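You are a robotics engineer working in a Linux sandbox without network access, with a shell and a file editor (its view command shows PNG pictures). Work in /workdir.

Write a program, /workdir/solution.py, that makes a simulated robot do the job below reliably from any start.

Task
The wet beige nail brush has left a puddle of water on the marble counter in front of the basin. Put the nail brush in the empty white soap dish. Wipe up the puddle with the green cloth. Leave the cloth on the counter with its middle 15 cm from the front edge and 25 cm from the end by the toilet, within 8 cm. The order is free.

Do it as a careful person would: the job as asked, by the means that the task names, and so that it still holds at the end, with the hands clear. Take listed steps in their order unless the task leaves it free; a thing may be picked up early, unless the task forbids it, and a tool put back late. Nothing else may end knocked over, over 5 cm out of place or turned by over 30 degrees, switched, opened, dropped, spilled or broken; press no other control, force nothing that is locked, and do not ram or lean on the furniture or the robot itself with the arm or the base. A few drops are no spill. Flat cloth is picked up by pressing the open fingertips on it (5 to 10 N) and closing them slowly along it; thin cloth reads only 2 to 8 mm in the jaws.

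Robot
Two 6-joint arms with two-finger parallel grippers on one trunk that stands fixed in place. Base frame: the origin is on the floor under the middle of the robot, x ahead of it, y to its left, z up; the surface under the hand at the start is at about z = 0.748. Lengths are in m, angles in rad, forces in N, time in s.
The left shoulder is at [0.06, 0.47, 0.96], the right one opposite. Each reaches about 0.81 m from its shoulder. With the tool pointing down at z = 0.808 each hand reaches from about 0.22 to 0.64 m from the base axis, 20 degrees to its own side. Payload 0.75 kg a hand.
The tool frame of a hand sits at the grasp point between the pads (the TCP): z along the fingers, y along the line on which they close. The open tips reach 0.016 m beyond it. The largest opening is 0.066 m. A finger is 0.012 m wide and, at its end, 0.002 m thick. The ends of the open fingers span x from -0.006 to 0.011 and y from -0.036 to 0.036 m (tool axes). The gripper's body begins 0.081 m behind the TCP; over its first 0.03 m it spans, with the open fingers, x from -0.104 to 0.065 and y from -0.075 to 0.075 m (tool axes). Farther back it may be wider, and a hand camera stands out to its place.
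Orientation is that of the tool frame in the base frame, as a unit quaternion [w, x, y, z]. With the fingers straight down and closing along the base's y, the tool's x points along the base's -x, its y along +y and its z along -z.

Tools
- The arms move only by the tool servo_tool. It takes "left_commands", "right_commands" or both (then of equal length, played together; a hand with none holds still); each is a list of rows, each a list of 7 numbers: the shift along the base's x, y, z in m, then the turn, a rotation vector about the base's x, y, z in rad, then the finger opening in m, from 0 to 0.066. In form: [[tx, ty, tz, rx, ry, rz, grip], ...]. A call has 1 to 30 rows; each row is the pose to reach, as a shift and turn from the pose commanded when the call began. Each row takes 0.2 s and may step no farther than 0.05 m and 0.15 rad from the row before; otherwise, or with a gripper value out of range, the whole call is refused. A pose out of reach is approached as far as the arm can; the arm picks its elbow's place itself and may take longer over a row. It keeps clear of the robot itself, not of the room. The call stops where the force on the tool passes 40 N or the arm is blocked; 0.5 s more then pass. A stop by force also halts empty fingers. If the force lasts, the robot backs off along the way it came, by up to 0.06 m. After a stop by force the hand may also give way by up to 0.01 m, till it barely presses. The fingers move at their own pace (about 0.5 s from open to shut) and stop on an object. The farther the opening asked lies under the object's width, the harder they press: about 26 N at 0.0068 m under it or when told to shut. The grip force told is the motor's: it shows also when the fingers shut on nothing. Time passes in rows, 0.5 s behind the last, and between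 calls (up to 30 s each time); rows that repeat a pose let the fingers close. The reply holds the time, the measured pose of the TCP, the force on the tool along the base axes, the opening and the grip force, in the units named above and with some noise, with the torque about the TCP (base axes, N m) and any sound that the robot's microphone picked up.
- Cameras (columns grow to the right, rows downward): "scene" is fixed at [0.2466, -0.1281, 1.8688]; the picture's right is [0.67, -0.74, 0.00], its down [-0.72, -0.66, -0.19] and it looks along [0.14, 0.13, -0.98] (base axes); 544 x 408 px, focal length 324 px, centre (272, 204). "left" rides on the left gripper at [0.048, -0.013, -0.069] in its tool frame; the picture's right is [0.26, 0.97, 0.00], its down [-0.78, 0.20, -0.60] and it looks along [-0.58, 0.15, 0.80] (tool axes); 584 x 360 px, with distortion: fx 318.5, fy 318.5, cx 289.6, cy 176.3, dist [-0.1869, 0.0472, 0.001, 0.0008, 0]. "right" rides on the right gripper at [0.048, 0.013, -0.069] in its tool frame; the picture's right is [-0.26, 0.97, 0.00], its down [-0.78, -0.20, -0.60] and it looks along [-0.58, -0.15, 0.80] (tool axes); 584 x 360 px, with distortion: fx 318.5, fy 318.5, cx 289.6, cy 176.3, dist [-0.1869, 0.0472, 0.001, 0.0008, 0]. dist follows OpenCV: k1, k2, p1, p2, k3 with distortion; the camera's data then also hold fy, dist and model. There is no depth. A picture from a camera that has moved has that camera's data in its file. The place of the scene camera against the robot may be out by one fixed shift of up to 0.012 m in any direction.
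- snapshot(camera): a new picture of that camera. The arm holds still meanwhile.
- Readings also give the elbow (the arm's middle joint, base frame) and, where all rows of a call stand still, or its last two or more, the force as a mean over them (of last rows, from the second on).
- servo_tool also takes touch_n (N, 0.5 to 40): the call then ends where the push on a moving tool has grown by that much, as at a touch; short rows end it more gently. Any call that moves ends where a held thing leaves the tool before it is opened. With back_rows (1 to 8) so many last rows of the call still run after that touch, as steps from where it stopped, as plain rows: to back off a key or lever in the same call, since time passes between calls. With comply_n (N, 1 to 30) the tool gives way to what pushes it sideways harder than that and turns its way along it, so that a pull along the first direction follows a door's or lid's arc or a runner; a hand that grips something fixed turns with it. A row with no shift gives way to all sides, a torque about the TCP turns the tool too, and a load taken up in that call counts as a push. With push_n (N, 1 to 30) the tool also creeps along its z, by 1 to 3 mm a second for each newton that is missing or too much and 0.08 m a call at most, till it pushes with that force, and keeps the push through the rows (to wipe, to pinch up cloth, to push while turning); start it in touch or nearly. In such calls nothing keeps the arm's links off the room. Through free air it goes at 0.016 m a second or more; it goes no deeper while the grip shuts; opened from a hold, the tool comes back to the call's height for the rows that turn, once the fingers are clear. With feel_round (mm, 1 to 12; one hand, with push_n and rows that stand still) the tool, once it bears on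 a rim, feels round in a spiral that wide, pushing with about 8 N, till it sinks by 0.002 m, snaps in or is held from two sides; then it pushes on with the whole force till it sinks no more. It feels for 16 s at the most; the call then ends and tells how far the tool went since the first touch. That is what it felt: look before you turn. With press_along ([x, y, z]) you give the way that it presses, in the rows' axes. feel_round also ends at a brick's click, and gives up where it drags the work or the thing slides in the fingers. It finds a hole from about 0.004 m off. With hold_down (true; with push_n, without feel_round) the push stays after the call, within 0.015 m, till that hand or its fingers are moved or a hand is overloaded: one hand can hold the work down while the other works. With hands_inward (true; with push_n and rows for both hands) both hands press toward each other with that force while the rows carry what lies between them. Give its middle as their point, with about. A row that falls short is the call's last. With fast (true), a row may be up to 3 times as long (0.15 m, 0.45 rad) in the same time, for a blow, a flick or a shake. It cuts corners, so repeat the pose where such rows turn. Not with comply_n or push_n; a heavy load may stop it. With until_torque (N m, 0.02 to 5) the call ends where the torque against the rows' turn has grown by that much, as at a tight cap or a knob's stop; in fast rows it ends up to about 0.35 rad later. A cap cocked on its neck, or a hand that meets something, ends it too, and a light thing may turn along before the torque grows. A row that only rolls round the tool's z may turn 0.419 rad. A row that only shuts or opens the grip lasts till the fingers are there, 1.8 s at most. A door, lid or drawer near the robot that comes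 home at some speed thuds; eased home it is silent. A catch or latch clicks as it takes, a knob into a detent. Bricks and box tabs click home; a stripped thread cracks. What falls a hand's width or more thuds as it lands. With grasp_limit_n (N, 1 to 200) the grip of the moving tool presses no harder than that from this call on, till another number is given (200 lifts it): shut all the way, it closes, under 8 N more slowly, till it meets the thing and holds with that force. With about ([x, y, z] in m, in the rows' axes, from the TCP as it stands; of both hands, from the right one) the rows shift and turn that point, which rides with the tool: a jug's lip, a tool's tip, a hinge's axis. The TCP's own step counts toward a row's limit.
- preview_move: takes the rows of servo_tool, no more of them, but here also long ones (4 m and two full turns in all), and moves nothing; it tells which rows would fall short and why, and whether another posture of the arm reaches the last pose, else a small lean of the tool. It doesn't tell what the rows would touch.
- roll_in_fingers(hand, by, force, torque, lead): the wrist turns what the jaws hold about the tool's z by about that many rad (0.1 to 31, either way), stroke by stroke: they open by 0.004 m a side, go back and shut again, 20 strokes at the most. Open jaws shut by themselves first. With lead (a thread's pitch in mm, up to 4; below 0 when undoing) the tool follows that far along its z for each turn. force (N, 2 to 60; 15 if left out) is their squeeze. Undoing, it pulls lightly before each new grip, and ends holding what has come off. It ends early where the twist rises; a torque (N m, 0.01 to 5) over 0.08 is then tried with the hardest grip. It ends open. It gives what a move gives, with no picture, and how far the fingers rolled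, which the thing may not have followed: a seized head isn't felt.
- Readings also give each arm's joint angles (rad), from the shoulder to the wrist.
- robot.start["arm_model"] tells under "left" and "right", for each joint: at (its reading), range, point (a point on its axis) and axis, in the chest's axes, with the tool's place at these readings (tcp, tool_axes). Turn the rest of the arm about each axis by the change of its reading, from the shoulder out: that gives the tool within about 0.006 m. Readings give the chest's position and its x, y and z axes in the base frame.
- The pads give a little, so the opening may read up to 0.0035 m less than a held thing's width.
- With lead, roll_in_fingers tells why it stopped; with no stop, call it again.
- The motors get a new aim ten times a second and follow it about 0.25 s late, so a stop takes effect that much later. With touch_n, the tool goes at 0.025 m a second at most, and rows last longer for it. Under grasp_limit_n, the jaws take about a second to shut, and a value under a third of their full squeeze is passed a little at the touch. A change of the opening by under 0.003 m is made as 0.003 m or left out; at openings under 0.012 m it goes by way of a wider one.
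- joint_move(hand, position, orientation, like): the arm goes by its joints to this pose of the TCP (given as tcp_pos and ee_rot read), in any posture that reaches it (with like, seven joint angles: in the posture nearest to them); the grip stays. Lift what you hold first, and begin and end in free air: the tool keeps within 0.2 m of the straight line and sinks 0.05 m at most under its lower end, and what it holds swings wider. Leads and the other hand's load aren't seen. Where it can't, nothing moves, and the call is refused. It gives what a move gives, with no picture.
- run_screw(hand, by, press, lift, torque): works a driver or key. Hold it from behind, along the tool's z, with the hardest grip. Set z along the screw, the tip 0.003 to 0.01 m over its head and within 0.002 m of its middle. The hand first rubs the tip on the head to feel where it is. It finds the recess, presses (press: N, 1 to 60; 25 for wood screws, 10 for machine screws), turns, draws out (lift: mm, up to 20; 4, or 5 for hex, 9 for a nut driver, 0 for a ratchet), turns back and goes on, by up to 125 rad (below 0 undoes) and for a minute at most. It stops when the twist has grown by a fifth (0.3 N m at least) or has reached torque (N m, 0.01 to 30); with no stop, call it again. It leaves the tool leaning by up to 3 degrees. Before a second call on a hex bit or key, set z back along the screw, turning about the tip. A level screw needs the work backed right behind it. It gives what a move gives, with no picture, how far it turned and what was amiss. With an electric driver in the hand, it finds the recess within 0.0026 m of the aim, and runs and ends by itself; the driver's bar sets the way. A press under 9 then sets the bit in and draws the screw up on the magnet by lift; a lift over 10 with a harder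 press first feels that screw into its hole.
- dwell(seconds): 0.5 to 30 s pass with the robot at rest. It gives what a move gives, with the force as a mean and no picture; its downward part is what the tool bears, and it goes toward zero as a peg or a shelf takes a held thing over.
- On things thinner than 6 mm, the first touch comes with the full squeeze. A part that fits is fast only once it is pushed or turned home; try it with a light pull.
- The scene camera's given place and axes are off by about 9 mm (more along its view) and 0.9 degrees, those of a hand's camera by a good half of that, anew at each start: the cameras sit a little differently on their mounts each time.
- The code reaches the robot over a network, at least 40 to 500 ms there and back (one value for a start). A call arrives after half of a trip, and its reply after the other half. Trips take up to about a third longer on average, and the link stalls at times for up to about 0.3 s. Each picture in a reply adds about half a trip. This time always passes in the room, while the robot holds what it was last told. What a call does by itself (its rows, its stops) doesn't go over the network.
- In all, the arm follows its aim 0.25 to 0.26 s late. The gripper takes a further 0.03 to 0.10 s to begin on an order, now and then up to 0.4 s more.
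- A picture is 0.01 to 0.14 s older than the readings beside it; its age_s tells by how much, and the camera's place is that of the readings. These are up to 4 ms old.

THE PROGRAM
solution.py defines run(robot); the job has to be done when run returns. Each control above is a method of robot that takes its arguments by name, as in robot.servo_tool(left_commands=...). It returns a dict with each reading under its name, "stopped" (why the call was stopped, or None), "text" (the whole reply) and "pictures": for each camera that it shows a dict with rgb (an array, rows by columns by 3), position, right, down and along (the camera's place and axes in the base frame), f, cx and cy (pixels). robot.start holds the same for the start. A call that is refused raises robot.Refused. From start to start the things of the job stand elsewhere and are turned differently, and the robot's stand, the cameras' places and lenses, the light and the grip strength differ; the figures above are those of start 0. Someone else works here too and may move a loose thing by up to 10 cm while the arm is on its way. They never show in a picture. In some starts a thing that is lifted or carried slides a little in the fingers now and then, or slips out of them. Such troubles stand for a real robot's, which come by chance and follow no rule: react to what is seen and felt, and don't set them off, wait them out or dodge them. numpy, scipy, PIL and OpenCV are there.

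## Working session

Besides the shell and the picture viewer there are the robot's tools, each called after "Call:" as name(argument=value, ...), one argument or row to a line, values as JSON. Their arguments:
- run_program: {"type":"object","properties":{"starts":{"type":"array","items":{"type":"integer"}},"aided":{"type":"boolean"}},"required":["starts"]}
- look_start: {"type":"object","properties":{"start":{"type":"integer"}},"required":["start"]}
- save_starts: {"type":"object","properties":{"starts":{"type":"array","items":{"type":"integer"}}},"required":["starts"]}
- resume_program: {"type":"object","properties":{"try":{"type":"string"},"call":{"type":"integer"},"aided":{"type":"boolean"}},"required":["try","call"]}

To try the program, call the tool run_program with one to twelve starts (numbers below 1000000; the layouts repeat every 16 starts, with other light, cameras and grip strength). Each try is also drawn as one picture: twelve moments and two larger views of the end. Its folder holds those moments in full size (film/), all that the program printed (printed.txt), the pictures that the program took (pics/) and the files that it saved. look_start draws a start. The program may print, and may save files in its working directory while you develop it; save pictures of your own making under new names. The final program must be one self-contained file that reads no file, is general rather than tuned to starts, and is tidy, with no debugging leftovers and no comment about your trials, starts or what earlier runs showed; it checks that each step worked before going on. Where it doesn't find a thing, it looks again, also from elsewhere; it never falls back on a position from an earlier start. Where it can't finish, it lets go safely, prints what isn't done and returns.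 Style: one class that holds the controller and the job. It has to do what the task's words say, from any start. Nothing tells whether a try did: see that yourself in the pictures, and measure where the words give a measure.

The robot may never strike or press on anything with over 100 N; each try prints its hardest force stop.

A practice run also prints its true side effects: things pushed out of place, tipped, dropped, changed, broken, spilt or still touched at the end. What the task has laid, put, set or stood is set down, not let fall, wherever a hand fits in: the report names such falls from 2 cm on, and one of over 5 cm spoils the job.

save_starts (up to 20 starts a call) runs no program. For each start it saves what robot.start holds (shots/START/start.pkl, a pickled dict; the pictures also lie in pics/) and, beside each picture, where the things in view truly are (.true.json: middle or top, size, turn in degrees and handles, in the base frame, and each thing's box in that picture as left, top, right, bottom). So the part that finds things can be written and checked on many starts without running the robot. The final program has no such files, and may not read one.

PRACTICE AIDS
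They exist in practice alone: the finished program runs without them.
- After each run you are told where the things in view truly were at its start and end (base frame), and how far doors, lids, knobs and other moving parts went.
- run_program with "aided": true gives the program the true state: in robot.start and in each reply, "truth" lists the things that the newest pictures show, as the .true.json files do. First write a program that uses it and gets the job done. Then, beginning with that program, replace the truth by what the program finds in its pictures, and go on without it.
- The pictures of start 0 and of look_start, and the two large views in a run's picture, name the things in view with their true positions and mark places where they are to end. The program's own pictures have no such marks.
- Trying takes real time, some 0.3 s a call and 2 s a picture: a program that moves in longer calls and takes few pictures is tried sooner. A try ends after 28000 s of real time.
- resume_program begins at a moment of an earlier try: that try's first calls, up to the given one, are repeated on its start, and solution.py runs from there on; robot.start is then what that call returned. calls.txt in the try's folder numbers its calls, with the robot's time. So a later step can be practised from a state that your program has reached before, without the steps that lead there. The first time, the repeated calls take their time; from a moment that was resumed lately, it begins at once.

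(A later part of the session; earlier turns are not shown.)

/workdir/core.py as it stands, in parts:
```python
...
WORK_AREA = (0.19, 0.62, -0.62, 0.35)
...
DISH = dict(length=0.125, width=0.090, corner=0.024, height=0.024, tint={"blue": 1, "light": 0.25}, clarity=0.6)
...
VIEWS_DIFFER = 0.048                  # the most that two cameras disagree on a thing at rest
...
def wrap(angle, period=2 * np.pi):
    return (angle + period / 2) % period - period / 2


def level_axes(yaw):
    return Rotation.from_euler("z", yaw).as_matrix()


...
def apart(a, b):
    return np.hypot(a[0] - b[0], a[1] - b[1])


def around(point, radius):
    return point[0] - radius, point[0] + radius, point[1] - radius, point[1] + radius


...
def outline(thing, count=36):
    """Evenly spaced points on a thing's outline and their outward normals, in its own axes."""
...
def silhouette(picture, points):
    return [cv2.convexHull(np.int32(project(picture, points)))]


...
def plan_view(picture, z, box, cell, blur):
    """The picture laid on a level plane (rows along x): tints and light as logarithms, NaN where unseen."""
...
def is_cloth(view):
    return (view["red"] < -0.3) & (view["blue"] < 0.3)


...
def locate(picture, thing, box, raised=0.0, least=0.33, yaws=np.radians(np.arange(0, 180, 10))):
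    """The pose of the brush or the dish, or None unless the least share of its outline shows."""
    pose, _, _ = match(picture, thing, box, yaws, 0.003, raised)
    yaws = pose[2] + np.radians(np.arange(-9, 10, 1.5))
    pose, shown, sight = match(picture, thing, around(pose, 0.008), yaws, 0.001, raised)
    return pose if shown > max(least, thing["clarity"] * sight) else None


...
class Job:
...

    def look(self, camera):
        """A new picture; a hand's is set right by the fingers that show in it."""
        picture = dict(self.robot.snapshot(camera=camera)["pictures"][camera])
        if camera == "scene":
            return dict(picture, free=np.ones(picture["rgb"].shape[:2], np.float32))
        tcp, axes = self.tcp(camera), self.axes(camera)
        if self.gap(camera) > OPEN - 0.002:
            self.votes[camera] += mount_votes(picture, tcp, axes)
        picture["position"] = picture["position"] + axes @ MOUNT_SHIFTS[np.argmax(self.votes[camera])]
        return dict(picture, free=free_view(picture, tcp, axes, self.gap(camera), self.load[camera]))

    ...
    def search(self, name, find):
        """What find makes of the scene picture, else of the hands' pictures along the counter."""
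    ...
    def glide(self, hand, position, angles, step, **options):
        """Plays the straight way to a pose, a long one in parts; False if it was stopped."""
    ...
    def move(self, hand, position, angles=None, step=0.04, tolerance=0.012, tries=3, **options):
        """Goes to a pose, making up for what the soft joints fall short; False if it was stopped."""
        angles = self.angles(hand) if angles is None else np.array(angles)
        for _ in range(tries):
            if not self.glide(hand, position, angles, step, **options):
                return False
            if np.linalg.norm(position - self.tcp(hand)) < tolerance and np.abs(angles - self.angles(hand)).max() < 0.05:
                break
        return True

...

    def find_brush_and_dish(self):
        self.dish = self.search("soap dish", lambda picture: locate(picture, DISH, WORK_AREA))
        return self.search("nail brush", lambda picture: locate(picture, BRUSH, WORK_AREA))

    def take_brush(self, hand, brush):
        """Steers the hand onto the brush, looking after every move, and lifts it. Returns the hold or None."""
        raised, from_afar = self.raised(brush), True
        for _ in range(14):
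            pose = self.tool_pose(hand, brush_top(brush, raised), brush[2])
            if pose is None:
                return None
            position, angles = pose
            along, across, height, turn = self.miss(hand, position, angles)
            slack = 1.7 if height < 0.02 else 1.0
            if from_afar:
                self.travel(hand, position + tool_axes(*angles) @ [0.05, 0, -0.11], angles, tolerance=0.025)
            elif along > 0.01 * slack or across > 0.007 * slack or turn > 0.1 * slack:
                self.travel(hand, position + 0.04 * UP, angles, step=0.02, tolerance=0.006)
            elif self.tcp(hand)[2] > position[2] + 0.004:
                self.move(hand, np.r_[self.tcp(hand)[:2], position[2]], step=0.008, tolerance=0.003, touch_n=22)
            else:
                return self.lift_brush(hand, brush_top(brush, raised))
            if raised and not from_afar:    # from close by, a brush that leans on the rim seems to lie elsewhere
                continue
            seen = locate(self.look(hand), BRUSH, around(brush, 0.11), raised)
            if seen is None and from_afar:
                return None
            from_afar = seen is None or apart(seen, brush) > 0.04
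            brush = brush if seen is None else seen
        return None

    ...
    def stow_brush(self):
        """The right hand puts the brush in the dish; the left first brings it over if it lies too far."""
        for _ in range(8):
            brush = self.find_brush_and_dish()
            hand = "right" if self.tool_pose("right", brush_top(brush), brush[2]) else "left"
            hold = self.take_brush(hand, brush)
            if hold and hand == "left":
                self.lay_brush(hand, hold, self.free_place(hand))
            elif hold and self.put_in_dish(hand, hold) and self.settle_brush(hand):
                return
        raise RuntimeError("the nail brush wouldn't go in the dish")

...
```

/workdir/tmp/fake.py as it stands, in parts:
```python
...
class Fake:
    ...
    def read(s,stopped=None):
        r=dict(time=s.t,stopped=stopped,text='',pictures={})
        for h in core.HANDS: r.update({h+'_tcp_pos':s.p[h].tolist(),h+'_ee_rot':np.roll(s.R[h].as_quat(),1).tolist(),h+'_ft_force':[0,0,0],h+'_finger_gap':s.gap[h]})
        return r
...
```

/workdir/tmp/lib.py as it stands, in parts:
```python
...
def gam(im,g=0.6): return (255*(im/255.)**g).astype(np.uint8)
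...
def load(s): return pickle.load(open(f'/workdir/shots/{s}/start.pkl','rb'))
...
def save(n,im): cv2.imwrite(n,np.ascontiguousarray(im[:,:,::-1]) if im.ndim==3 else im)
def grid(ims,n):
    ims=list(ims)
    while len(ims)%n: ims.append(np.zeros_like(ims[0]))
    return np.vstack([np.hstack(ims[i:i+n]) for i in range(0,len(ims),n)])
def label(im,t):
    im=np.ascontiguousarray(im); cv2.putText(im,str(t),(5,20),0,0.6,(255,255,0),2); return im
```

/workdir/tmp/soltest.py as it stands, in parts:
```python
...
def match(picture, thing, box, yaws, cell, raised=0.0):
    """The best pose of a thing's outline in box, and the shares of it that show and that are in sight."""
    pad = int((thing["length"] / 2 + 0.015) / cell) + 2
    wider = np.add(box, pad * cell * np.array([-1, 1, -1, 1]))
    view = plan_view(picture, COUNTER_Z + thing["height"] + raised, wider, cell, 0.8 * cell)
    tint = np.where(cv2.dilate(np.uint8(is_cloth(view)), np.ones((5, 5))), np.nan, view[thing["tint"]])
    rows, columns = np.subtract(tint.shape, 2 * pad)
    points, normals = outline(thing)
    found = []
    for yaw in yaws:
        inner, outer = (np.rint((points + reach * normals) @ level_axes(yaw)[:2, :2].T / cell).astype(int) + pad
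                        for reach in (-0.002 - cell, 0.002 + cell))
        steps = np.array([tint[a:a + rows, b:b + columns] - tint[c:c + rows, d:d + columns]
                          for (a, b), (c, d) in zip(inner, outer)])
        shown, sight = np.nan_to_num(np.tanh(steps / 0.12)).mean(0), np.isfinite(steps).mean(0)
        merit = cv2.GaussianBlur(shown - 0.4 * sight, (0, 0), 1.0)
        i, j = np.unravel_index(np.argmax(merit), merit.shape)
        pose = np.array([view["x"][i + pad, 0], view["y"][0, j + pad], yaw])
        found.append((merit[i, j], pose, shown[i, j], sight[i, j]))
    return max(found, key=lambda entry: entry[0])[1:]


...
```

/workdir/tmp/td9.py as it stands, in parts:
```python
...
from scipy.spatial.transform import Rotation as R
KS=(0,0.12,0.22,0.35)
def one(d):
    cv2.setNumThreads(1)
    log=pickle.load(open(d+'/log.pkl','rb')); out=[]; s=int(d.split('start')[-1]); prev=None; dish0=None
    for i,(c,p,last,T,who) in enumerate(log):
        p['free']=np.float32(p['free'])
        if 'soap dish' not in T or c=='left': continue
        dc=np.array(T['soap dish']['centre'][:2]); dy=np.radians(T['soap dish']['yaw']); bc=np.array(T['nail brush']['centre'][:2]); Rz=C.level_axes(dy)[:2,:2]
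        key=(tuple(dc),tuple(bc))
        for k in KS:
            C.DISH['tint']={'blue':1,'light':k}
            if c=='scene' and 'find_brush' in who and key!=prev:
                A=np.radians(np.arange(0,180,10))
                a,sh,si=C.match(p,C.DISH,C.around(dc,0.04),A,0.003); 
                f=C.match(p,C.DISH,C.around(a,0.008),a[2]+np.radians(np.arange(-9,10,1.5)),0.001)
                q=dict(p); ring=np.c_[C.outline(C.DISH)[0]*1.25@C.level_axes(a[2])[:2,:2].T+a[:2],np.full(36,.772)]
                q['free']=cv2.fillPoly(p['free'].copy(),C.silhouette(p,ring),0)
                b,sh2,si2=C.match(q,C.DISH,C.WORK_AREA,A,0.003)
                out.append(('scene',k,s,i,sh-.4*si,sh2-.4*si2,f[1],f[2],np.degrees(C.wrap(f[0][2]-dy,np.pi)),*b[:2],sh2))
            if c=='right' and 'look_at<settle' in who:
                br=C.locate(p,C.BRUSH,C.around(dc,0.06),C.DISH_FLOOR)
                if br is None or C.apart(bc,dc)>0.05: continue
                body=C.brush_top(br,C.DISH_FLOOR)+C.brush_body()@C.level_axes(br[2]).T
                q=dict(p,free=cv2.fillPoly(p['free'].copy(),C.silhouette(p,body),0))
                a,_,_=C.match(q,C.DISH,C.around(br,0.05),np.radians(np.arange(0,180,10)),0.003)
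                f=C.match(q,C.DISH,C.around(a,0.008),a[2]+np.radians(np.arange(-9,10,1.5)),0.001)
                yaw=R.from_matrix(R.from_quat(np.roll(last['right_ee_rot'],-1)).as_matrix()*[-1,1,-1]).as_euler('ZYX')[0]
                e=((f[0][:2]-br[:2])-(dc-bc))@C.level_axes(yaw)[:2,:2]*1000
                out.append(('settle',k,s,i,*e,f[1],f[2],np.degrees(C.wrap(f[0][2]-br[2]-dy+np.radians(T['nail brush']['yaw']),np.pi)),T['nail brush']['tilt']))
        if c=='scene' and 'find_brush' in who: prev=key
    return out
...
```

```bash
cd /workdir/tmp && cat > v91b.py <<'E'
from lib import *
import sys,glob; sys.path.insert(0,'..'); import core as C
np.set_printoptions(linewidth=200,precision=2,suppress=True)
log=pickle.load(open('../runs/017_start91/log.pkl','rb'))
c,p,last,T,who=log[0]; p['free']=np.float32(p['free'])
v=C.plan_view(p,0.772,(0.38,0.45,-0.60,-0.59),0.003,0.0024)
for k in ('red','blue','light'): print(k,v[k][:,1])
res=pickle.load(open('td9.pkl','rb'))
for k in (0,0.12):
    A=np.array([r[2:] for r in res if r[0]=='scene' and r[1]==k]); print(k); print(A[np.argsort(A[:,2])[:5]]); print(A[np.argsort(-A[:,3])[:6]])
E
python v91b.py
```

```text
red [ 0.16  0.16  0.16  0.16  0.17  0.17  0.18  0.17  0.15  0.1   0.03 -0.06 -0.15 -0.25 -0.32 -0.35 -0.36 -0.36 -0.35 -0.35 -0.35 -0.35 -0.35 -0.35]
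blue [-0.55 -0.55 -0.55 -0.55 -0.55 -0.55 -0.56 -0.54 -0.48 -0.35 -0.19 -0.03  0.1   0.21  0.29  0.33  0.33  0.33  0.33  0.33  0.33  0.33  0.33  0.33]
light [4.03 4.04 4.06 4.07 4.08 4.07 4.06 4.08 4.13 4.23 4.35 4.43 4.41 4.33 4.29 4.32 4.37 4.42 4.46 4.49 4.51 4.52 4.52 4.52]
0
[[ 80.    20.     0.28   0.     0.65   1.    -0.5    0.38  -0.44   0.  ]
 [ 77.    32.     0.3    0.24   0.65   1.     0.5    0.48  -0.6    0.42]
 [ 91.    16.     0.32   0.27   0.71   1.     0.     0.45  -0.61   0.46]
 [ 75.    24.     0.32   0.18   0.69   1.     1.5    0.49  -0.62   0.3 ]
 [109.     0.     0.33   0.16   0.67   1.     1.     0.6    0.34   0.32]]
[[91.    0.    0.55  0.27  0.95  1.    1.    0.45 -0.61  0.46]
 [91.    9.    0.39  0.27  0.81  1.    0.    0.45 -0.61  0.46]
 [91.   16.    0.32  0.27  0.71  1.    0.    0.45 -0.61  0.46]
 [77.   32.    0.3   0.24  0.65  1.    0.5   0.48 -0.6   0.42]
 [69.    0.    0.54  0.24  0.89  1.    4.    0.49 -0.62  0.41]
 [77.   10.    0.5   0.23  0.81  1.    0.5   0.48 -0.6   0.4 ]]
0.12
[[ 80.    20.     0.16   0.13   0.6    1.     0.     0.24   0.24   0.46]
 [ 77.    32.     0.24   0.24   0.61   1.     0.5    0.48  -0.6    0.41]
 [ 91.    16.     0.31   0.27   0.71   1.     0.     0.45  -0.61   0.46]
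 [ 62.    40.     0.33   0.11   0.89   1.     0.5    0.24   0.32   0.46]
 [109.     0.     0.35   0.15   0.7    1.     1.     0.6    0.34   0.31]]
[[91.    0.    0.58  0.27  0.98  1.    1.    0.45 -0.61  0.46]
 [91.    9.    0.4   0.27  0.82  1.    0.    0.45 -0.61  0.46]
 [91.   16.    0.31  0.27  0.71  1.    0.    0.45 -0.61  0.46]
 [77.   32.    0.24  0.24  0.61  1.    0.5   0.48 -0.6   0.41]
 [69.    0.    0.55  0.23  0.91  1.    1.    0.49 -0.62  0.41]
 [77.    0.    0.51  0.23  0.83  1.    0.5   0.48 -0.6   0.39]]
```

```bash
cd /workdir && cp core_017.py core.py && cd tmp && python - <<'E'
s=open('td9.py').read()
s=s.replace("KS=(0,0.12,0.22,0.35)",'''KS=('plain','k.08','fmax.3','fmax.5','clip')
MODE=['plain']
def match(picture, thing, box, yaws, cell, raised=0.0):
    m=MODE[0] if thing is C.DISH else 'plain'
    pad = int((thing["length"] / 2 + 0.015) / cell) + 2
    wider = np.add(box, pad * cell * np.array([-1, 1, -1, 1]))
    view = C.plan_view(picture, C.COUNTER_Z + thing["height"] + raised, wider, cell, 0.8 * cell)
    n=int(0.033/cell)|1
    tint = np.where(cv2.dilate(np.uint8(view['red']<-0.2), np.ones((n, n))), np.nan, view[thing["tint"]]+(0.08*view['light'] if m=='k.08' else 0)).astype(np.float32)
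    rows, columns = np.subtract(tint.shape, 2 * pad)
    points, normals = C.outline(thing); found = []
    for yaw in yaws:
        inner, outer = (np.rint((points + reach * normals) @ C.level_axes(yaw)[:2, :2].T / cell).astype(int) + pad for reach in (-0.002 - cell, 0.002 + cell))
        st=lambda t:np.array([t[a:a + rows, b:b + columns] - t[c:c + rows, d:d + columns] for (a, b), (c, d) in zip(inner, outer)])
        steps=st(tint)
        if m.startswith('fmax'): steps=np.maximum(steps,st(view['light'])-float(m[4:]))
        if m=='clip': steps=np.maximum(steps,0)
        shown, sight = np.nan_to_num(np.tanh(steps / 0.12)).mean(0), np.isfinite(steps).mean(0)
        merit = cv2.GaussianBlur(shown - 0.4 * sight, (0, 0), 1.0)
        i, j = np.unravel_index(np.argmax(merit), merit.shape)
        found.append((merit[i, j], np.array([view["x"][i + pad, 0], view["y"][0, j + pad], yaw]), shown[i, j], sight[i, j]))
    return max(found, key=lambda entry: entry[0])[1:]
C.match=match''').replace("C.DISH['tint']={'blue':1,'light':k}","MODE[0]=k")
open('td10.py','w').write(s)
E
time OMP_NUM_THREADS=1 python td10.py
```

```text
scene k plain 56 true merit min 0.28 med 0.50 | false max 0.09 med 0.00 | margin min 0.27 | ratio min 0.65 | yaw sd 1.3 | false shown max 0.46 [91.    0.    0.62  0.34]
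settle k plain 54 flat err mean [ 0. -0.] sd [2.3 1. ] max [6. 2.] ratio min 0.56 med 0.94 yaw sd 1.7 tilted [ 3. -4.  4.  4.  0.  5.  4.  2. 15. 15. -3.] L11 [ 3.  1.  5. -6. -0.  1. 15. 15.  5.]
scene k k.08 56 true merit min 0.20 med 0.51 | false max 0.11 med 0.03 | margin min 0.10 | ratio min 0.62 | yaw sd 1.3 | false shown max 0.46 [62.   40.    0.24  0.32]
settle k k.08 54 flat err mean [-0.1 -0.1] sd [2.  1.1] max [5. 2.] ratio min 0.65 med 0.94 yaw sd 1.5 tilted [ 3. -4.  4.  4.  0.  7.  4.  6.  4.  6. -3.] L11 [ 3.  1.  7. -4.  1. -2.  4.  6. -2.]
scene k fmax.3 56 true merit min 0.28 med 0.51 | false max 0.19 med 0.06 | margin min 0.12 | ratio min 0.65 | yaw sd 1.3 | false shown max 0.50 [93.    0.    0.22 -0.48]
settle k fmax.3 54 flat err mean [ 0.2 -0. ] sd [2.2 1.1] max [5. 3.] ratio min 0.72 med 0.94 yaw sd 1.7 tilted [ 3. -4.  4.  4.  0.  5.  4.  2.  8.  8. -3.] L11 [ 3.  1.  5.  2.  2.  5.  8.  8. -2.]
scene k fmax.5 56 true merit min 0.28 med 0.51 | false max 0.18 med 0.04 | margin min 0.16 | ratio min 0.65 | yaw sd 1.3 | false shown max 0.46 [93.    0.    0.22 -0.48]
settle k fmax.5 54 flat err mean [ 0.2 -0.1] sd [2.2 1.1] max [6. 3.] ratio min 0.72 med 0.94 yaw sd 1.7 tilted [ 3. -4.  4.  4.  0.  5.  4.  2.  9.  8. -3.] L11 [ 3.  1.  5.  3.  2.  6.  9.  8. -2.]
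scene k clip 56 true merit min 0.31 med 0.50 | false max 0.10 med 0.00 | margin min 0.27 | ratio min 0.65 | yaw sd 1.3 | false shown max 0.50 [92.    0.    0.19 -0.13]
settle k clip 54 flat err mean [-0.2 -0. ] sd [2.1 1.1] max [5. 3.] ratio min 0.71 med 0.94 yaw sd 1.6 tilted [ 3. -4.  4.  4.  0.  5.  4.  6.  3.  6. -3.] L11 [ 3.  1.  5. -4. -0. -2.  3.  6. -2.]
real	0m31.880s
user	0m48.105s
sys	0m14.560s
```

```bash
cd /workdir && grep -h "\[move<take_brush" runs/01[34567]_*/out.txt | sed -E 's/.*F\[[^,]*,[^,]*, ([-0-9.]+)\].*/\1/' | sort -n | uniq -c | tr '\n' ';'; echo; grep -h -E "\[(move|set_grip)<" runs/01[34567]_*/out.txt | grep -v "move<take_brush" | sed -E 's/.*F\[[^,]*,[^,]*, ([-0-9.]+)\].*/\1/' | sort -n | uniq -c | tail -8 | tr '\n' ';'
python - <<'E'
s=open('core.py').read()
def rep(a,b):
    global s
    assert s.count(a)==1,a
    s=s.replace(a,b)
rep('''    tint = np.where(cv2.dilate(np.uint8(is_cloth(view)), np.ones((5, 5))), np.nan, view[thing["tint"]])
''','''    cloths = cv2.dilate(np.uint8(view["red"] < -0.2), np.ones((int(0.033 / cell) | 1,) * 2))
    tint = np.where(cloths, np.nan, view[thing["tint"]])
''')
rep('''        shown, sight = np.nan_to_num(np.tanh(steps / 0.12)).mean(0), np.isfinite(steps).mean(0)
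''','''        shown, sight = np.tanh(np.fmax(steps, 0) / 0.12).mean(0), np.isfinite(steps).mean(0)
''')
rep('''    def look(self, camera):
''','''    def bears(self, hand):
        """Whether something holds the hand up by more than the joints' friction could."""
        return self.reading[hand + "_ft_force"][2] > 19

    def look(self, camera):
''')
rep('''            if not self.glide(hand, position, angles, step, **options):
                return False
''','''            if not self.glide(hand, position, angles, step, **options) or self.bears(hand):
                return False
''')
rep('''tolerance=0.003, touch_n=22)
''','''tolerance=0.003, touch_n=22)
                if self.bears(hand):        # a finger has come down on something: start anew and grip higher
                    raised, from_afar = raised + 0.012, True
                    continue
''')
rep('''        brush = self.find_brush_and_dish()
        if apart(brush, self.dish) > 0.03:
            self.stow_brush()
''','''        if apart(self.find_brush(), self.dish) > VIEWS_DIFFER:
            self.stow_brush()
''')
rep('''    def find_brush_and_dish(self):
        self.dish = self.search("soap dish", lambda picture: locate(picture, DISH, WORK_AREA))
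        return''','''    def find_brush(self):
        return''')
rep('''            brush = self.find_brush_and_dish()
''','''            self.dish = self.search("soap dish", lambda picture: locate(picture, DISH, WORK_AREA))
            brush = self.find_brush()
''')
open('core.py','w').write(s)
E
cd tmp; cat > tb9.py <<'E'
import sys,glob,pickle,numpy as np,cv2; sys.path.insert(0,'..'); import core as N, core_017 as O
import multiprocessing as mp
A=np.radians(np.arange(0,180,10))
def one(d):
    cv2.setNumThreads(1)
    log=pickle.load(open(d+'/log.pkl','rb')); out=[]; s=int(d.split('start')[-1]); prev=None
    for i,(c,p,last,T,who) in enumerate(log):
        p['free']=np.float32(p['free'])
        if 'nail brush' not in T or c=='left': continue
        bc=np.array(T['nail brush']['centre']); key=tuple(bc); rs=N.DISH_FLOOR if bc[2]>0.77 else 0
        for k,C in (('old',O),('new',N)):
            if c=='scene' and 'find_brush' in who and key!=prev:
                a,sh,si=C.match(p,C.BRUSH,C.around(bc,0.04),A,0.003)
                f=C.match(p,C.BRUSH,C.around(a,0.008),a[2]+np.radians(np.arange(-9,10,1.5)),0.001)
                q=dict(p); ring=np.c_[C.outline(C.BRUSH)[0]*1.6@C.level_axes(a[2])[:2,:2].T+a[:2],np.full(36,.778)]
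                q['free']=cv2.fillPoly(p['free'].copy(),C.silhouette(p,ring),0)
                b,sh2,si2=C.match(q,C.BRUSH,C.WORK_AREA,A,0.003)
                out.append(('scene',k,s,i,sh-.4*si,sh2-.4*si2,f[1],f[2],C.locate(q,C.BRUSH,C.WORK_AREA) is not None,C.locate(p,C.BRUSH,C.WORK_AREA) is None))
            if c=='right' and who.startswith(('take_brush','_look2<take_brush')) and T['nail brush']['tilt']<4:
                b=C.locate(p,C.BRUSH,C.around(bc,0.11),rs)
                q=dict(p); ring=np.array([(*(bc[:2]+0.075*np.array([np.cos(t),np.sin(t)])),z) for t in np.arange(0,6.3,.3) for z in (.75,.79)])
                q['free']=cv2.fillPoly(p['free'].copy(),C.silhouette(p,ring),0)
                out.append(('hand',k,s,i,*([np.nan]*3 if b is None else b),C.locate(q,C.BRUSH,C.around(bc,0.15),rs) is not None))
            if c=='right' and 'dish_below' in who:
                dc=np.r_[last['right_tcp_pos'][:2],np.radians(T['soap dish']['yaw'])]
                r=[C.match(p,C.DISH,C.around(dc[:2]+C.level_axes(dc[2])[:2,:2]@o,0.008),dc[2]+np.radians([-4,0,4]),0.001)[1:] for o in ((0,0),(0,.03),(0,-.03),(0,.05),(0,-.05))]
                out.append(('below',k,s,i,*[a/max(b,.01) if b>=.1 else np.nan for a,b in r]))
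        if c=='scene' and 'find_brush' in who: prev=key
    return out
ds=sorted(glob.glob('../runs/01[34567]_*'))
with mp.Pool() as P: res=sum(P.map(one,ds,1),[])
H={}
for k in ('old','new'):
    A=np.array([r[2:] for r in res if r[0]=='scene' and r[1]==k],float)
    print(k,'scene',len(A),'true min %.2f med %.2f false max %.2f med %.2f margin %.2f ratio min %.2f falsepos %d missed %d'%(A[:,2].min(),np.median(A[:,2]),A[:,3].max(),np.median(A[:,3]),(A[:,2]-A[:,3]).min(),(A[:,4]/A[:,5]).min(),A[:,6].sum(),A[:,7].sum()))
    H[k]=np.array([r[2:] for r in res if r[0]=='hand' and r[1]==k],float); print('  hand',len(H[k]),'missed',np.isnan(H[k][:,2]).sum(),'falsepos',H[k][:,5].sum())
    A=np.array([r[2:] for r in res if r[0]=='below' and r[1]==k],float); print('  below ratio median',np.nanmedian(A[:,2:],0).round(2),'pass share',[(A[:,j][np.isfinite(A[:,j])]>.35).mean().round(2) for j in range(2,7)])
d=H['new'][:,2:4]-H['old'][:,2:4]; print('new-old mm pct',np.nanpercentile(np.hypot(*d.T)*1000,[50,90,99,100]).round(1))
E
time OMP_NUM_THREADS=1 python tb9.py
```

```text
      1 -10.0;      1 -4.0;      1 -2.0;      2 -0.0;      3 0.0;      2 1.0;      5 2.0;      9 3.0;     25 4.0;     36 5.0;     25 6.0;      8 7.0;      7 8.0;      2 9.0;      2 10.0;      1 11.0;      2 12.0;      1 13.0;      2 14.0;      1 15.0;      1 21.0;      2 30.0;      1 33.0;
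     90 4.0;     77 5.0;     71 6.0;     27 7.0;     18 8.0;      2 9.0;      1 11.0;      2 13.0;old scene 57 true min 0.14 med 0.29 false max 0.27 med 0.00 margin -0.01 ratio min 0.41 falsepos 19 missed 0
  hand 164 missed 3 falsepos 2.0
  below ratio median [0.94 0.07 0.08 0.04 0.06] pass share [np.float64(0.97), np.float64(0.0), np.float64(0.04), np.float64(0.0), np.float64(0.0)]
new scene 57 true min 0.02 med 0.29 false max 0.27 med 0.00 margin -0.02 ratio min 0.41 falsepos 6 missed 1
  hand 164 missed 7 falsepos 3.0
  below ratio median [0.94 0.08 0.11 0.05 0.08] pass share [np.float64(1.0), np.float64(0.0), np.float64(0.04), np.float64(0.0), np.float64(0.0)]
new-old mm pct [0.  0.  1.2 2.2]
real	0m33.391s
user	0m52.485s
sys	0m11.947s
```

```bash
cd /workdir/tmp && python - <<'E'
s=open('tb9.py').read()
s=s.replace("C.locate(p,C.BRUSH,C.WORK_AREA) is None))","C.locate(p,C.BRUSH,C.WORK_AREA) is None,*b[:2],sh2,si2))")
s+='''
np.set_printoptions(linewidth=200,precision=2,suppress=True)
A=np.array([r[2:] for r in res if r[0]=='scene' and r[1]=='new'],float)
print(A[np.argsort(-A[:,3])[:9]]); print(A[np.argsort(A[:,2])[:5]])
print(H['new'][np.isnan(H['new'][:,2])|(H['new'][:,5]>0)])
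'''
open('tb9.py','w').write(s)
E
OMP_NUM_THREADS=1 python tb9.py | tail -26
```

```text
  below ratio median [0.94 0.08 0.11 0.05 0.08] pass share [np.float64(1.0), np.float64(0.0), np.float64(0.04), np.float64(0.0), np.float64(0.0)]
new-old mm pct [0.  0.  1.2 2.2]
[[70.    0.    0.25  0.27  0.57  1.    1.    0.    0.2   0.17  0.67  1.  ]
 [60.   33.    0.48  0.12  0.8   1.    1.    0.    0.19 -0.19  0.52  1.  ]
 [75.   24.    0.24  0.1   0.52  1.    1.    0.    0.19 -0.15  0.37  0.67]
 [92.    0.    0.23  0.09  0.57  1.    1.    0.    0.19 -0.08  0.49  1.  ]
 [60.    0.    0.27  0.08  0.54  1.    1.    0.    0.19 -0.19  0.48  1.  ]
 [61.    0.    0.21  0.06  0.51  1.    0.    0.    0.2  -0.15  0.17  0.28]
 [93.    0.    0.14  0.05  0.41  1.    0.    0.    0.21 -0.18  0.11  0.17]
 [57.    0.    0.27  0.05  0.58  1.    0.    0.    0.2  -0.32  0.16  0.28]
 [64.    0.    0.23  0.03  0.54  1.    0.    0.    0.21 -0.26  0.1   0.17]]
[[91.   33.    0.02  0.    0.03  0.03  0.    1.    0.45 -0.62  0.    0.  ]
 [93.    0.    0.14  0.05  0.41  1.    0.    0.    0.21 -0.18  0.11  0.17]
 [81.    0.    0.16  0.    0.43  1.    0.    0.    0.52 -0.62  0.    0.  ]
 [73.    0.    0.17  0.01  0.56  1.    0.    0.    0.25 -0.39  0.02  0.03]
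 [69.    0.    0.2   0.    0.47  1.    0.    0.    0.34 -0.02  0.    0.  ]]
[[61.    2.    0.24 -0.17  2.22  1.  ]
 [69.    3.     nan   nan   nan  0.  ]
 [77.    2.    0.24 -0.17  2.22  1.  ]
 [77.    4.    0.24 -0.22  2.22  1.  ]
 [81.    3.     nan   nan   nan  0.  ]
 [91.   32.     nan   nan   nan  0.  ]
 [91.   35.     nan   nan   nan  0.  ]
 [91.   36.     nan   nan   nan  0.  ]
 [91.   37.     nan   nan   nan  0.  ]
 [97.    3.     nan   nan   nan  0.  ]]
```

```bash
cd /workdir/tmp && cat > v70.py <<'E'
from lib import *
import sys,glob; sys.path.insert(0,'..'); import core as C
ims=[]
def jet(a,lo,hi): 
    m=cv2.applyColorMap(np.uint8(np.clip((np.nan_to_num(a)-lo)/(hi-lo)*255,0,255)),cv2.COLORMAP_JET)[...,::-1].copy(); m[np.isnan(a)]=0; return m[::-1,::-1].copy()
for d,i in (('015_start70',0),('017_start92',0),('017_start93',0),('016_start81',0)):
    log=pickle.load(open(f'../runs/{d}/log.pkl','rb')); c,p,last,T,who=log[i]; p['free']=np.float32(p['free'])
    v=C.plan_view(p,0.778,(0.1,0.64,-0.62,0.38),0.0015,0.0024); m=np.nanmedian(v['red'])
    ims.append(np.hstack([label(cv2.resize(gam(p['rgb'],0.6),(480,360)),d[-2:]),jet(v['red']-m,-0.25,0.25)[:360,:667]]))
save('v.png',grid(ims,1))
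E
python v70.py
```

```text
(no output)
```

View /workdir/tmp/v.png

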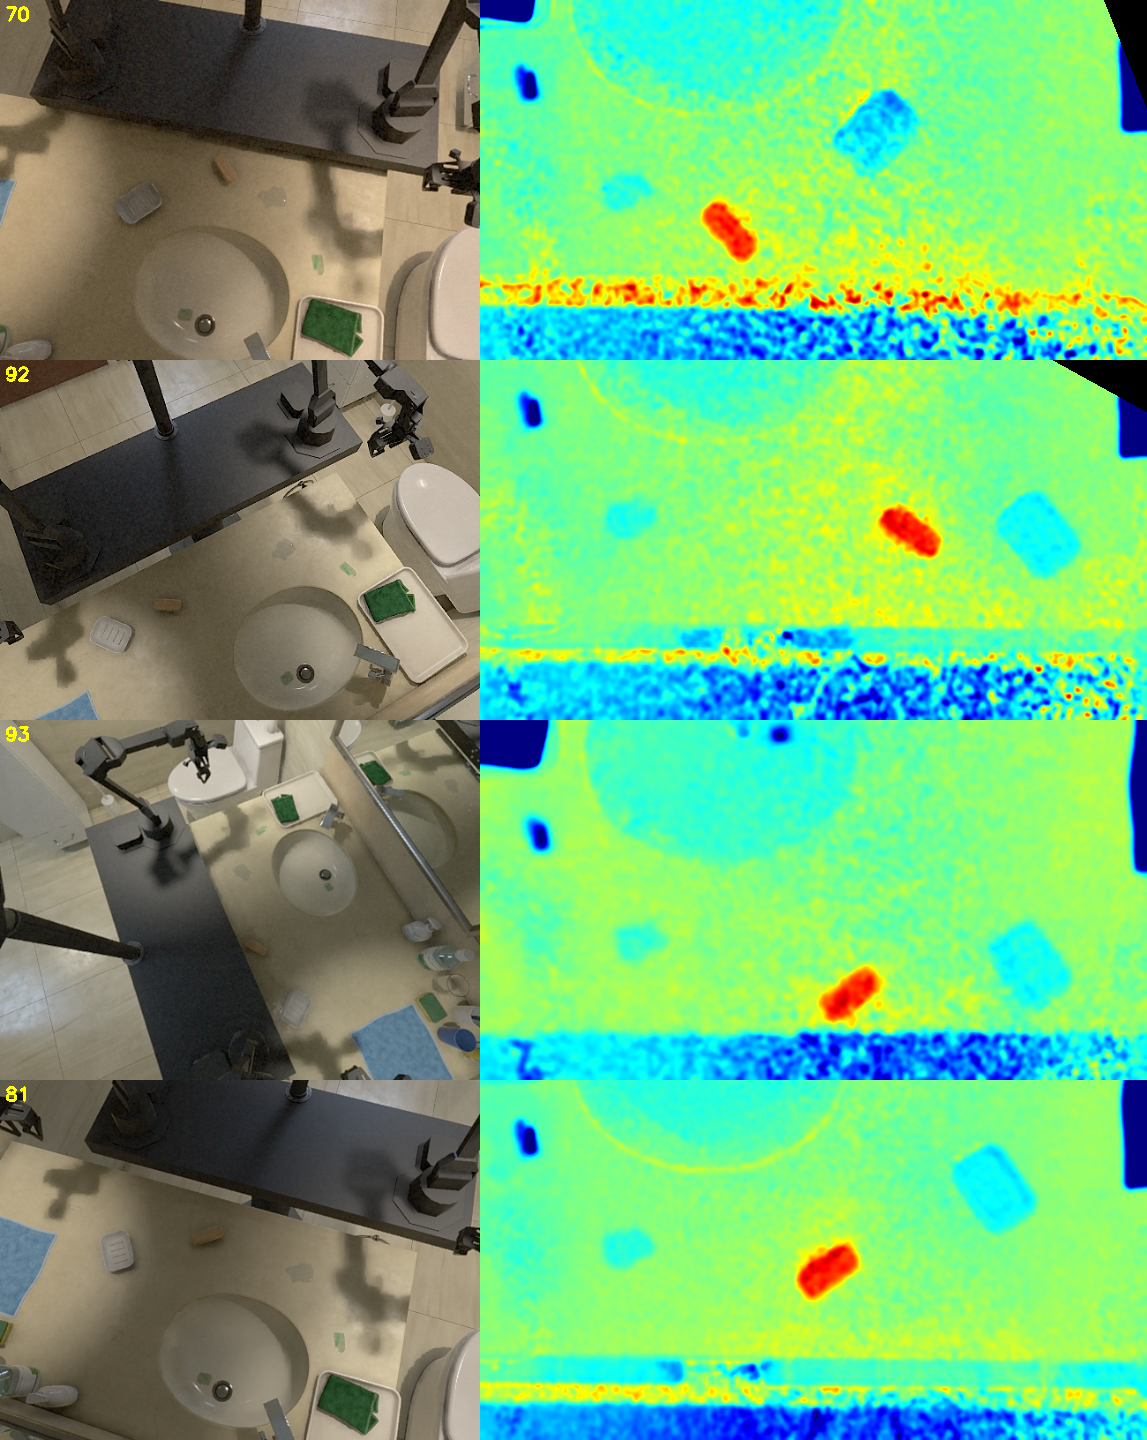

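```bash
cd /workdir/tmp && cat > tb10.py <<'E'
import sys,glob,pickle,numpy as np,cv2,os; sys.path.insert(0,'..'); import core as C
import multiprocessing as mp
A=np.radians(np.arange(0,180,10))
P_={}
def match(picture, thing, box, yaws, cell, raised=0.0):
    pad = int((thing["length"] / 2 + 0.015) / cell) + 2
    wider = np.add(box, pad * cell * np.array([-1, 1, -1, 1]))
    view = C.plan_view(picture, C.COUNTER_Z + thing["height"] + raised, wider, cell, 0.8 * cell)
    n=int(0.033/cell)|1
    other=cv2.dilate(np.uint8(view['red']<-0.2), np.ones((n, n)))>0
    if P_['dark']: other|=view['light']<np.log(np.median(picture['rgb'])+4)-P_['dark']
    tint = np.where(other, np.nan, view[thing["tint"]]).astype(np.float32)
    rows, columns = np.subtract(tint.shape, 2 * pad)
    points, normals = C.outline(thing); found = []
    px=(picture['position'][2]-C.COUNTER_Z)/picture['f']
    ri,ro=max(0.002+cell,P_['i']*px),max(0.002+cell,P_['o']*px)
    for yaw in yaws:
        inner, outer = (np.rint((points + reach * normals) @ C.level_axes(yaw)[:2, :2].T / cell).astype(int) + pad for reach in (-ri, ro))
        steps=np.array([tint[a:a + rows, b:b + columns] - tint[c:c + rows, d:d + columns] for (a, b), (c, d) in zip(inner, outer)])
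        shown, sight = np.tanh(np.fmax(steps,0) / 0.12).mean(0), np.isfinite(steps).mean(0)
        merit = cv2.GaussianBlur(shown - 0.4 * sight, (0, 0), 1.0)
        i, j = np.unravel_index(np.argmax(merit), merit.shape)
        found.append((merit[i, j], np.array([view["x"][i + pad, 0], view["y"][0, j + pad], yaw]), shown[i, j], sight[i, j]))
    return max(found, key=lambda entry: entry[0])[1:]
V=[dict(dark=0,i=0,o=0),dict(dark=0,i=2.2,o=2.2),dict(dark=0,i=1.7,o=3),dict(dark=0,i=3,o=3),dict(dark=1.2,i=2.2,o=2.2),dict(dark=.9,i=2.2,o=2.2)]
def one(d):
    cv2.setNumThreads(1)
    log=pickle.load(open(d+'/log.pkl','rb')); out=[]; s=int(d.split('start')[-1]); prev=None
    for i,(c,p,last,T,who) in enumerate(log):
        if c!='scene' or 'find_brush' not in who or 'nail brush' not in T or 'soap dish' not in T: continue
        p['free']=np.float32(p['free']); key=tuple(T['nail brush']['centre'])
        if key==prev or key[1]<-.6: continue
        prev=key
        for name,th,g in (('nail brush',C.BRUSH,1.6),('soap dish',C.DISH,1.3)):
            bc=np.array(T[name]['centre'])
            for k,v in enumerate(V):
                P_.update(v)
                a,sh,si=match(p,th,C.around(bc,0.04),A,0.003)
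                f=match(p,th,C.around(a,0.008),a[2]+np.radians(np.arange(-9,10,1.5)),0.001)
                q=dict(p); ring=np.c_[C.outline(th)[0]*g@C.level_axes(a[2])[:2,:2].T+a[:2],np.full(36,.775)]
                q['free']=cv2.fillPoly(p['free'].copy(),C.silhouette(p,ring),0)
                b,sh2,si2=match(q,th,C.WORK_AREA,A,0.003)
                f2=match(q,th,C.around(b,0.008),b[2]+np.radians(np.arange(-9,10,1.5)),0.001)
                out.append((name,k,s,i,sh-.4*si,sh2-.4*si2,f[1]/f[2],f2[1]/max(f2[2],.01)*(f2[1]>.33),np.degrees(C.wrap(f[0][2]-np.radians(T[name]['yaw']),np.pi)),f[2]))
    return out
ds=sorted(glob.glob('../runs/01[34567]_*'))
with mp.Pool() as P: res=sum(P.map(one,ds,1),[])
for name in ('nail brush','soap dish'):
  for k,v in enumerate(V):
    A=np.array([r[2:] for r in res if r[0]==name and r[1]==k],float)
    print(name,v,len(A),'true min %.2f med %.2f false max %.2f margin %.2f | ratio min %.2f false ratio max %.2f | yaw sd %.1f sight min %.2f'%(A[:,2].min(),np.median(A[:,2]),A[:,3].max(),(A[:,2]-A[:,3]).min(),A[:,4].min(),A[:,5].max(),A[:,6].std(),A[:,7].min()))
E
time OMP_NUM_THREADS=1 python tb10.py
```

```text
nail brush {'dark': 0, 'i': 0, 'o': 0} 55 true min 0.14 med 0.29 false max 0.27 margin -0.02 | ratio min 0.41 false ratio max 0.60 | yaw sd 2.3 sight min 1.00
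nail brush {'dark': 0, 'i': 2.2, 'o': 2.2} 55 true min 0.18 med 0.33 false max 0.25 margin 0.04 | ratio min 0.61 false ratio max 0.71 | yaw sd 1.9 sight min 1.00
nail brush {'dark': 0, 'i': 1.7, 'o': 3} 55 true min 0.23 med 0.38 false max 0.28 margin 0.06 | ratio min 0.67 false ratio max 0.65 | yaw sd 1.6 sight min 1.00
nail brush {'dark': 0, 'i': 3, 'o': 3} 55 true min 0.26 med 0.40 false max 0.31 margin 0.03 | ratio min 0.68 false ratio max 0.72 | yaw sd 2.5 sight min 1.00
nail brush {'dark': 1.2, 'i': 2.2, 'o': 2.2} 55 true min 0.17 med 0.32 false max 0.05 margin 0.17 | ratio min 0.64 false ratio max 0.73 | yaw sd 2.2 sight min 0.47
nail brush {'dark': 0.9, 'i': 2.2, 'o': 2.2} 55 true min 0.10 med 0.29 false max 0.02 margin 0.10 | ratio min 0.64 false ratio max 0.00 | yaw sd 2.4 sight min 0.44
soap dish {'dark': 0, 'i': 0, 'o': 0} 55 true min 0.31 med 0.50 false max 0.10 margin 0.27 | ratio min 0.65 false ratio max 0.47 | yaw sd 1.3 sight min 1.00
soap dish {'dark': 0, 'i': 2.2, 'o': 2.2} 55 true min 0.35 med 0.52 false max 0.12 margin 0.31 | ratio min 0.78 false ratio max 0.58 | yaw sd 2.1 sight min 1.00
soap dish {'dark': 0, 'i': 1.7, 'o': 3} 55 true min 0.36 med 0.53 false max 0.15 margin 0.32 | ratio min 0.80 false ratio max 0.59 | yaw sd 2.4 sight min 1.00
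soap dish {'dark': 0, 'i': 3, 'o': 3} 55 true min 0.36 med 0.55 false max 0.19 margin 0.29 | ratio min 0.81 false ratio max 0.63 | yaw sd 3.0 sight min 1.00
soap dish {'dark': 1.2, 'i': 2.2, 'o': 2.2} 55 true min 0.30 med 0.51 false max 0.19 margin 0.26 | ratio min 0.78 false ratio max 0.75 | yaw sd 1.8 sight min 0.78
soap dish {'dark': 0.9, 'i': 2.2, 'o': 2.2} 55 true min 0.25 med 0.50 false max 0.16 margin 0.21 | ratio min 0.78 false ratio max 0.85 | yaw sd 2.6 sight min 0.58
real	0m37.936s
user	0m59.271s
sys	0m14.555s
```

```bash
cd /workdir/tmp && python - <<'E'
s=open('tb10.py').read()
s=s.replace("""    if P_['dark']: other|=view['light']<np.log(np.median(picture['rgb'])+4)-P_['dark']
""","")
s=s.replace("    rows, columns =","    own=np.where(view['light']<np.log(np.median(picture['rgb'])+4)-P_['dark'],tint-9,tint)\n    rows, columns =")
s=s.replace("steps=np.array([tint[a:a","steps=np.array([own[a:a")
s=s.replace(s[s.index("V=[dict"):s.index("def one")],"V=[dict(dark=d,i=r,o=r) for d in (1.0,1.2,1.4,1.6) for r in (2.0,2.6)]\n")
s=s.replace("np.pi)),f[2]))","np.pi)),np.nanmedian(C.plan_view(p,.778,C.around(a,.012),.002,.002)['light'])-np.log(np.median(p['rgb'])+4)))").replace("sight min","rel light min")
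open('tb11.py','w').write(s)
E
time OMP_NUM_THREADS=1 python tb11.py
```

```text
nail brush {'dark': 1.0, 'i': 2.0, 'o': 2.0} 55 true min 0.17 med 0.30 false max 0.02 margin 0.17 | ratio min 0.60 false ratio max 0.00 | yaw sd 1.8 rel light min -0.85
nail brush {'dark': 1.0, 'i': 2.6, 'o': 2.6} 55 true min 0.21 med 0.37 false max 0.03 margin 0.21 | ratio min 0.65 false ratio max 0.00 | yaw sd 2.2 rel light min -0.86
nail brush {'dark': 1.2, 'i': 2.0, 'o': 2.0} 55 true min 0.17 med 0.31 false max 0.04 margin 0.17 | ratio min 0.60 false ratio max 0.00 | yaw sd 2.1 rel light min -0.84
nail brush {'dark': 1.2, 'i': 2.6, 'o': 2.6} 55 true min 0.20 med 0.37 false max 0.08 margin 0.19 | ratio min 0.65 false ratio max 0.45 | yaw sd 2.2 rel light min -0.84
nail brush {'dark': 1.4, 'i': 2.0, 'o': 2.0} 55 true min 0.17 med 0.31 false max 0.10 margin 0.16 | ratio min 0.60 false ratio max 0.59 | yaw sd 2.1 rel light min -0.85
nail brush {'dark': 1.4, 'i': 2.6, 'o': 2.6} 55 true min 0.20 med 0.37 false max 0.13 margin 0.19 | ratio min 0.65 false ratio max 0.60 | yaw sd 2.3 rel light min -0.85
nail brush {'dark': 1.6, 'i': 2.0, 'o': 2.0} 55 true min 0.17 med 0.31 false max 0.22 margin 0.03 | ratio min 0.60 false ratio max 0.65 | yaw sd 2.1 rel light min -0.85
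nail brush {'dark': 1.6, 'i': 2.6, 'o': 2.6} 55 true min 0.20 med 0.37 false max 0.24 margin 0.08 | ratio min 0.65 false ratio max 0.67 | yaw sd 2.3 rel light min -0.85
soap dish {'dark': 1.0, 'i': 2.0, 'o': 2.0} 55 true min 0.21 med 0.49 false max 0.12 margin 0.21 | ratio min 0.66 false ratio max 0.53 | yaw sd 2.0 rel light min -0.59
soap dish {'dark': 1.0, 'i': 2.6, 'o': 2.6} 55 true min 0.20 med 0.53 false max 0.12 margin 0.10 | ratio min 0.63 false ratio max 0.56 | yaw sd 3.0 rel light min -0.59
soap dish {'dark': 1.2, 'i': 2.0, 'o': 2.0} 55 true min 0.32 med 0.51 false max 0.12 margin 0.31 | ratio min 0.77 false ratio max 0.53 | yaw sd 1.5 rel light min -0.60
soap dish {'dark': 1.2, 'i': 2.6, 'o': 2.6} 55 true min 0.32 med 0.53 false max 0.12 margin 0.26 | ratio min 0.77 false ratio max 0.56 | yaw sd 2.2 rel light min -0.59
soap dish {'dark': 1.4, 'i': 2.0, 'o': 2.0} 55 true min 0.33 med 0.51 false max 0.12 margin 0.31 | ratio min 0.77 false ratio max 0.53 | yaw sd 1.5 rel light min -0.60
soap dish {'dark': 1.4, 'i': 2.6, 'o': 2.6} 55 true min 0.36 med 0.53 false max 0.12 margin 0.30 | ratio min 0.80 false ratio max 0.56 | yaw sd 2.4 rel light min -0.60
soap dish {'dark': 1.6, 'i': 2.0, 'o': 2.0} 55 true min 0.33 med 0.51 false max 0.12 margin 0.31 | ratio min 0.77 false ratio max 0.53 | yaw sd 1.8 rel light min -0.59
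soap dish {'dark': 1.6, 'i': 2.6, 'o': 2.6} 55 true min 0.36 med 0.53 false max 0.12 margin 0.30 | ratio min 0.80 false ratio max 0.56 | yaw sd 2.3 rel light min -0.59
real	0m59.013s
user	1m40.365s
sys	0m15.393s
```

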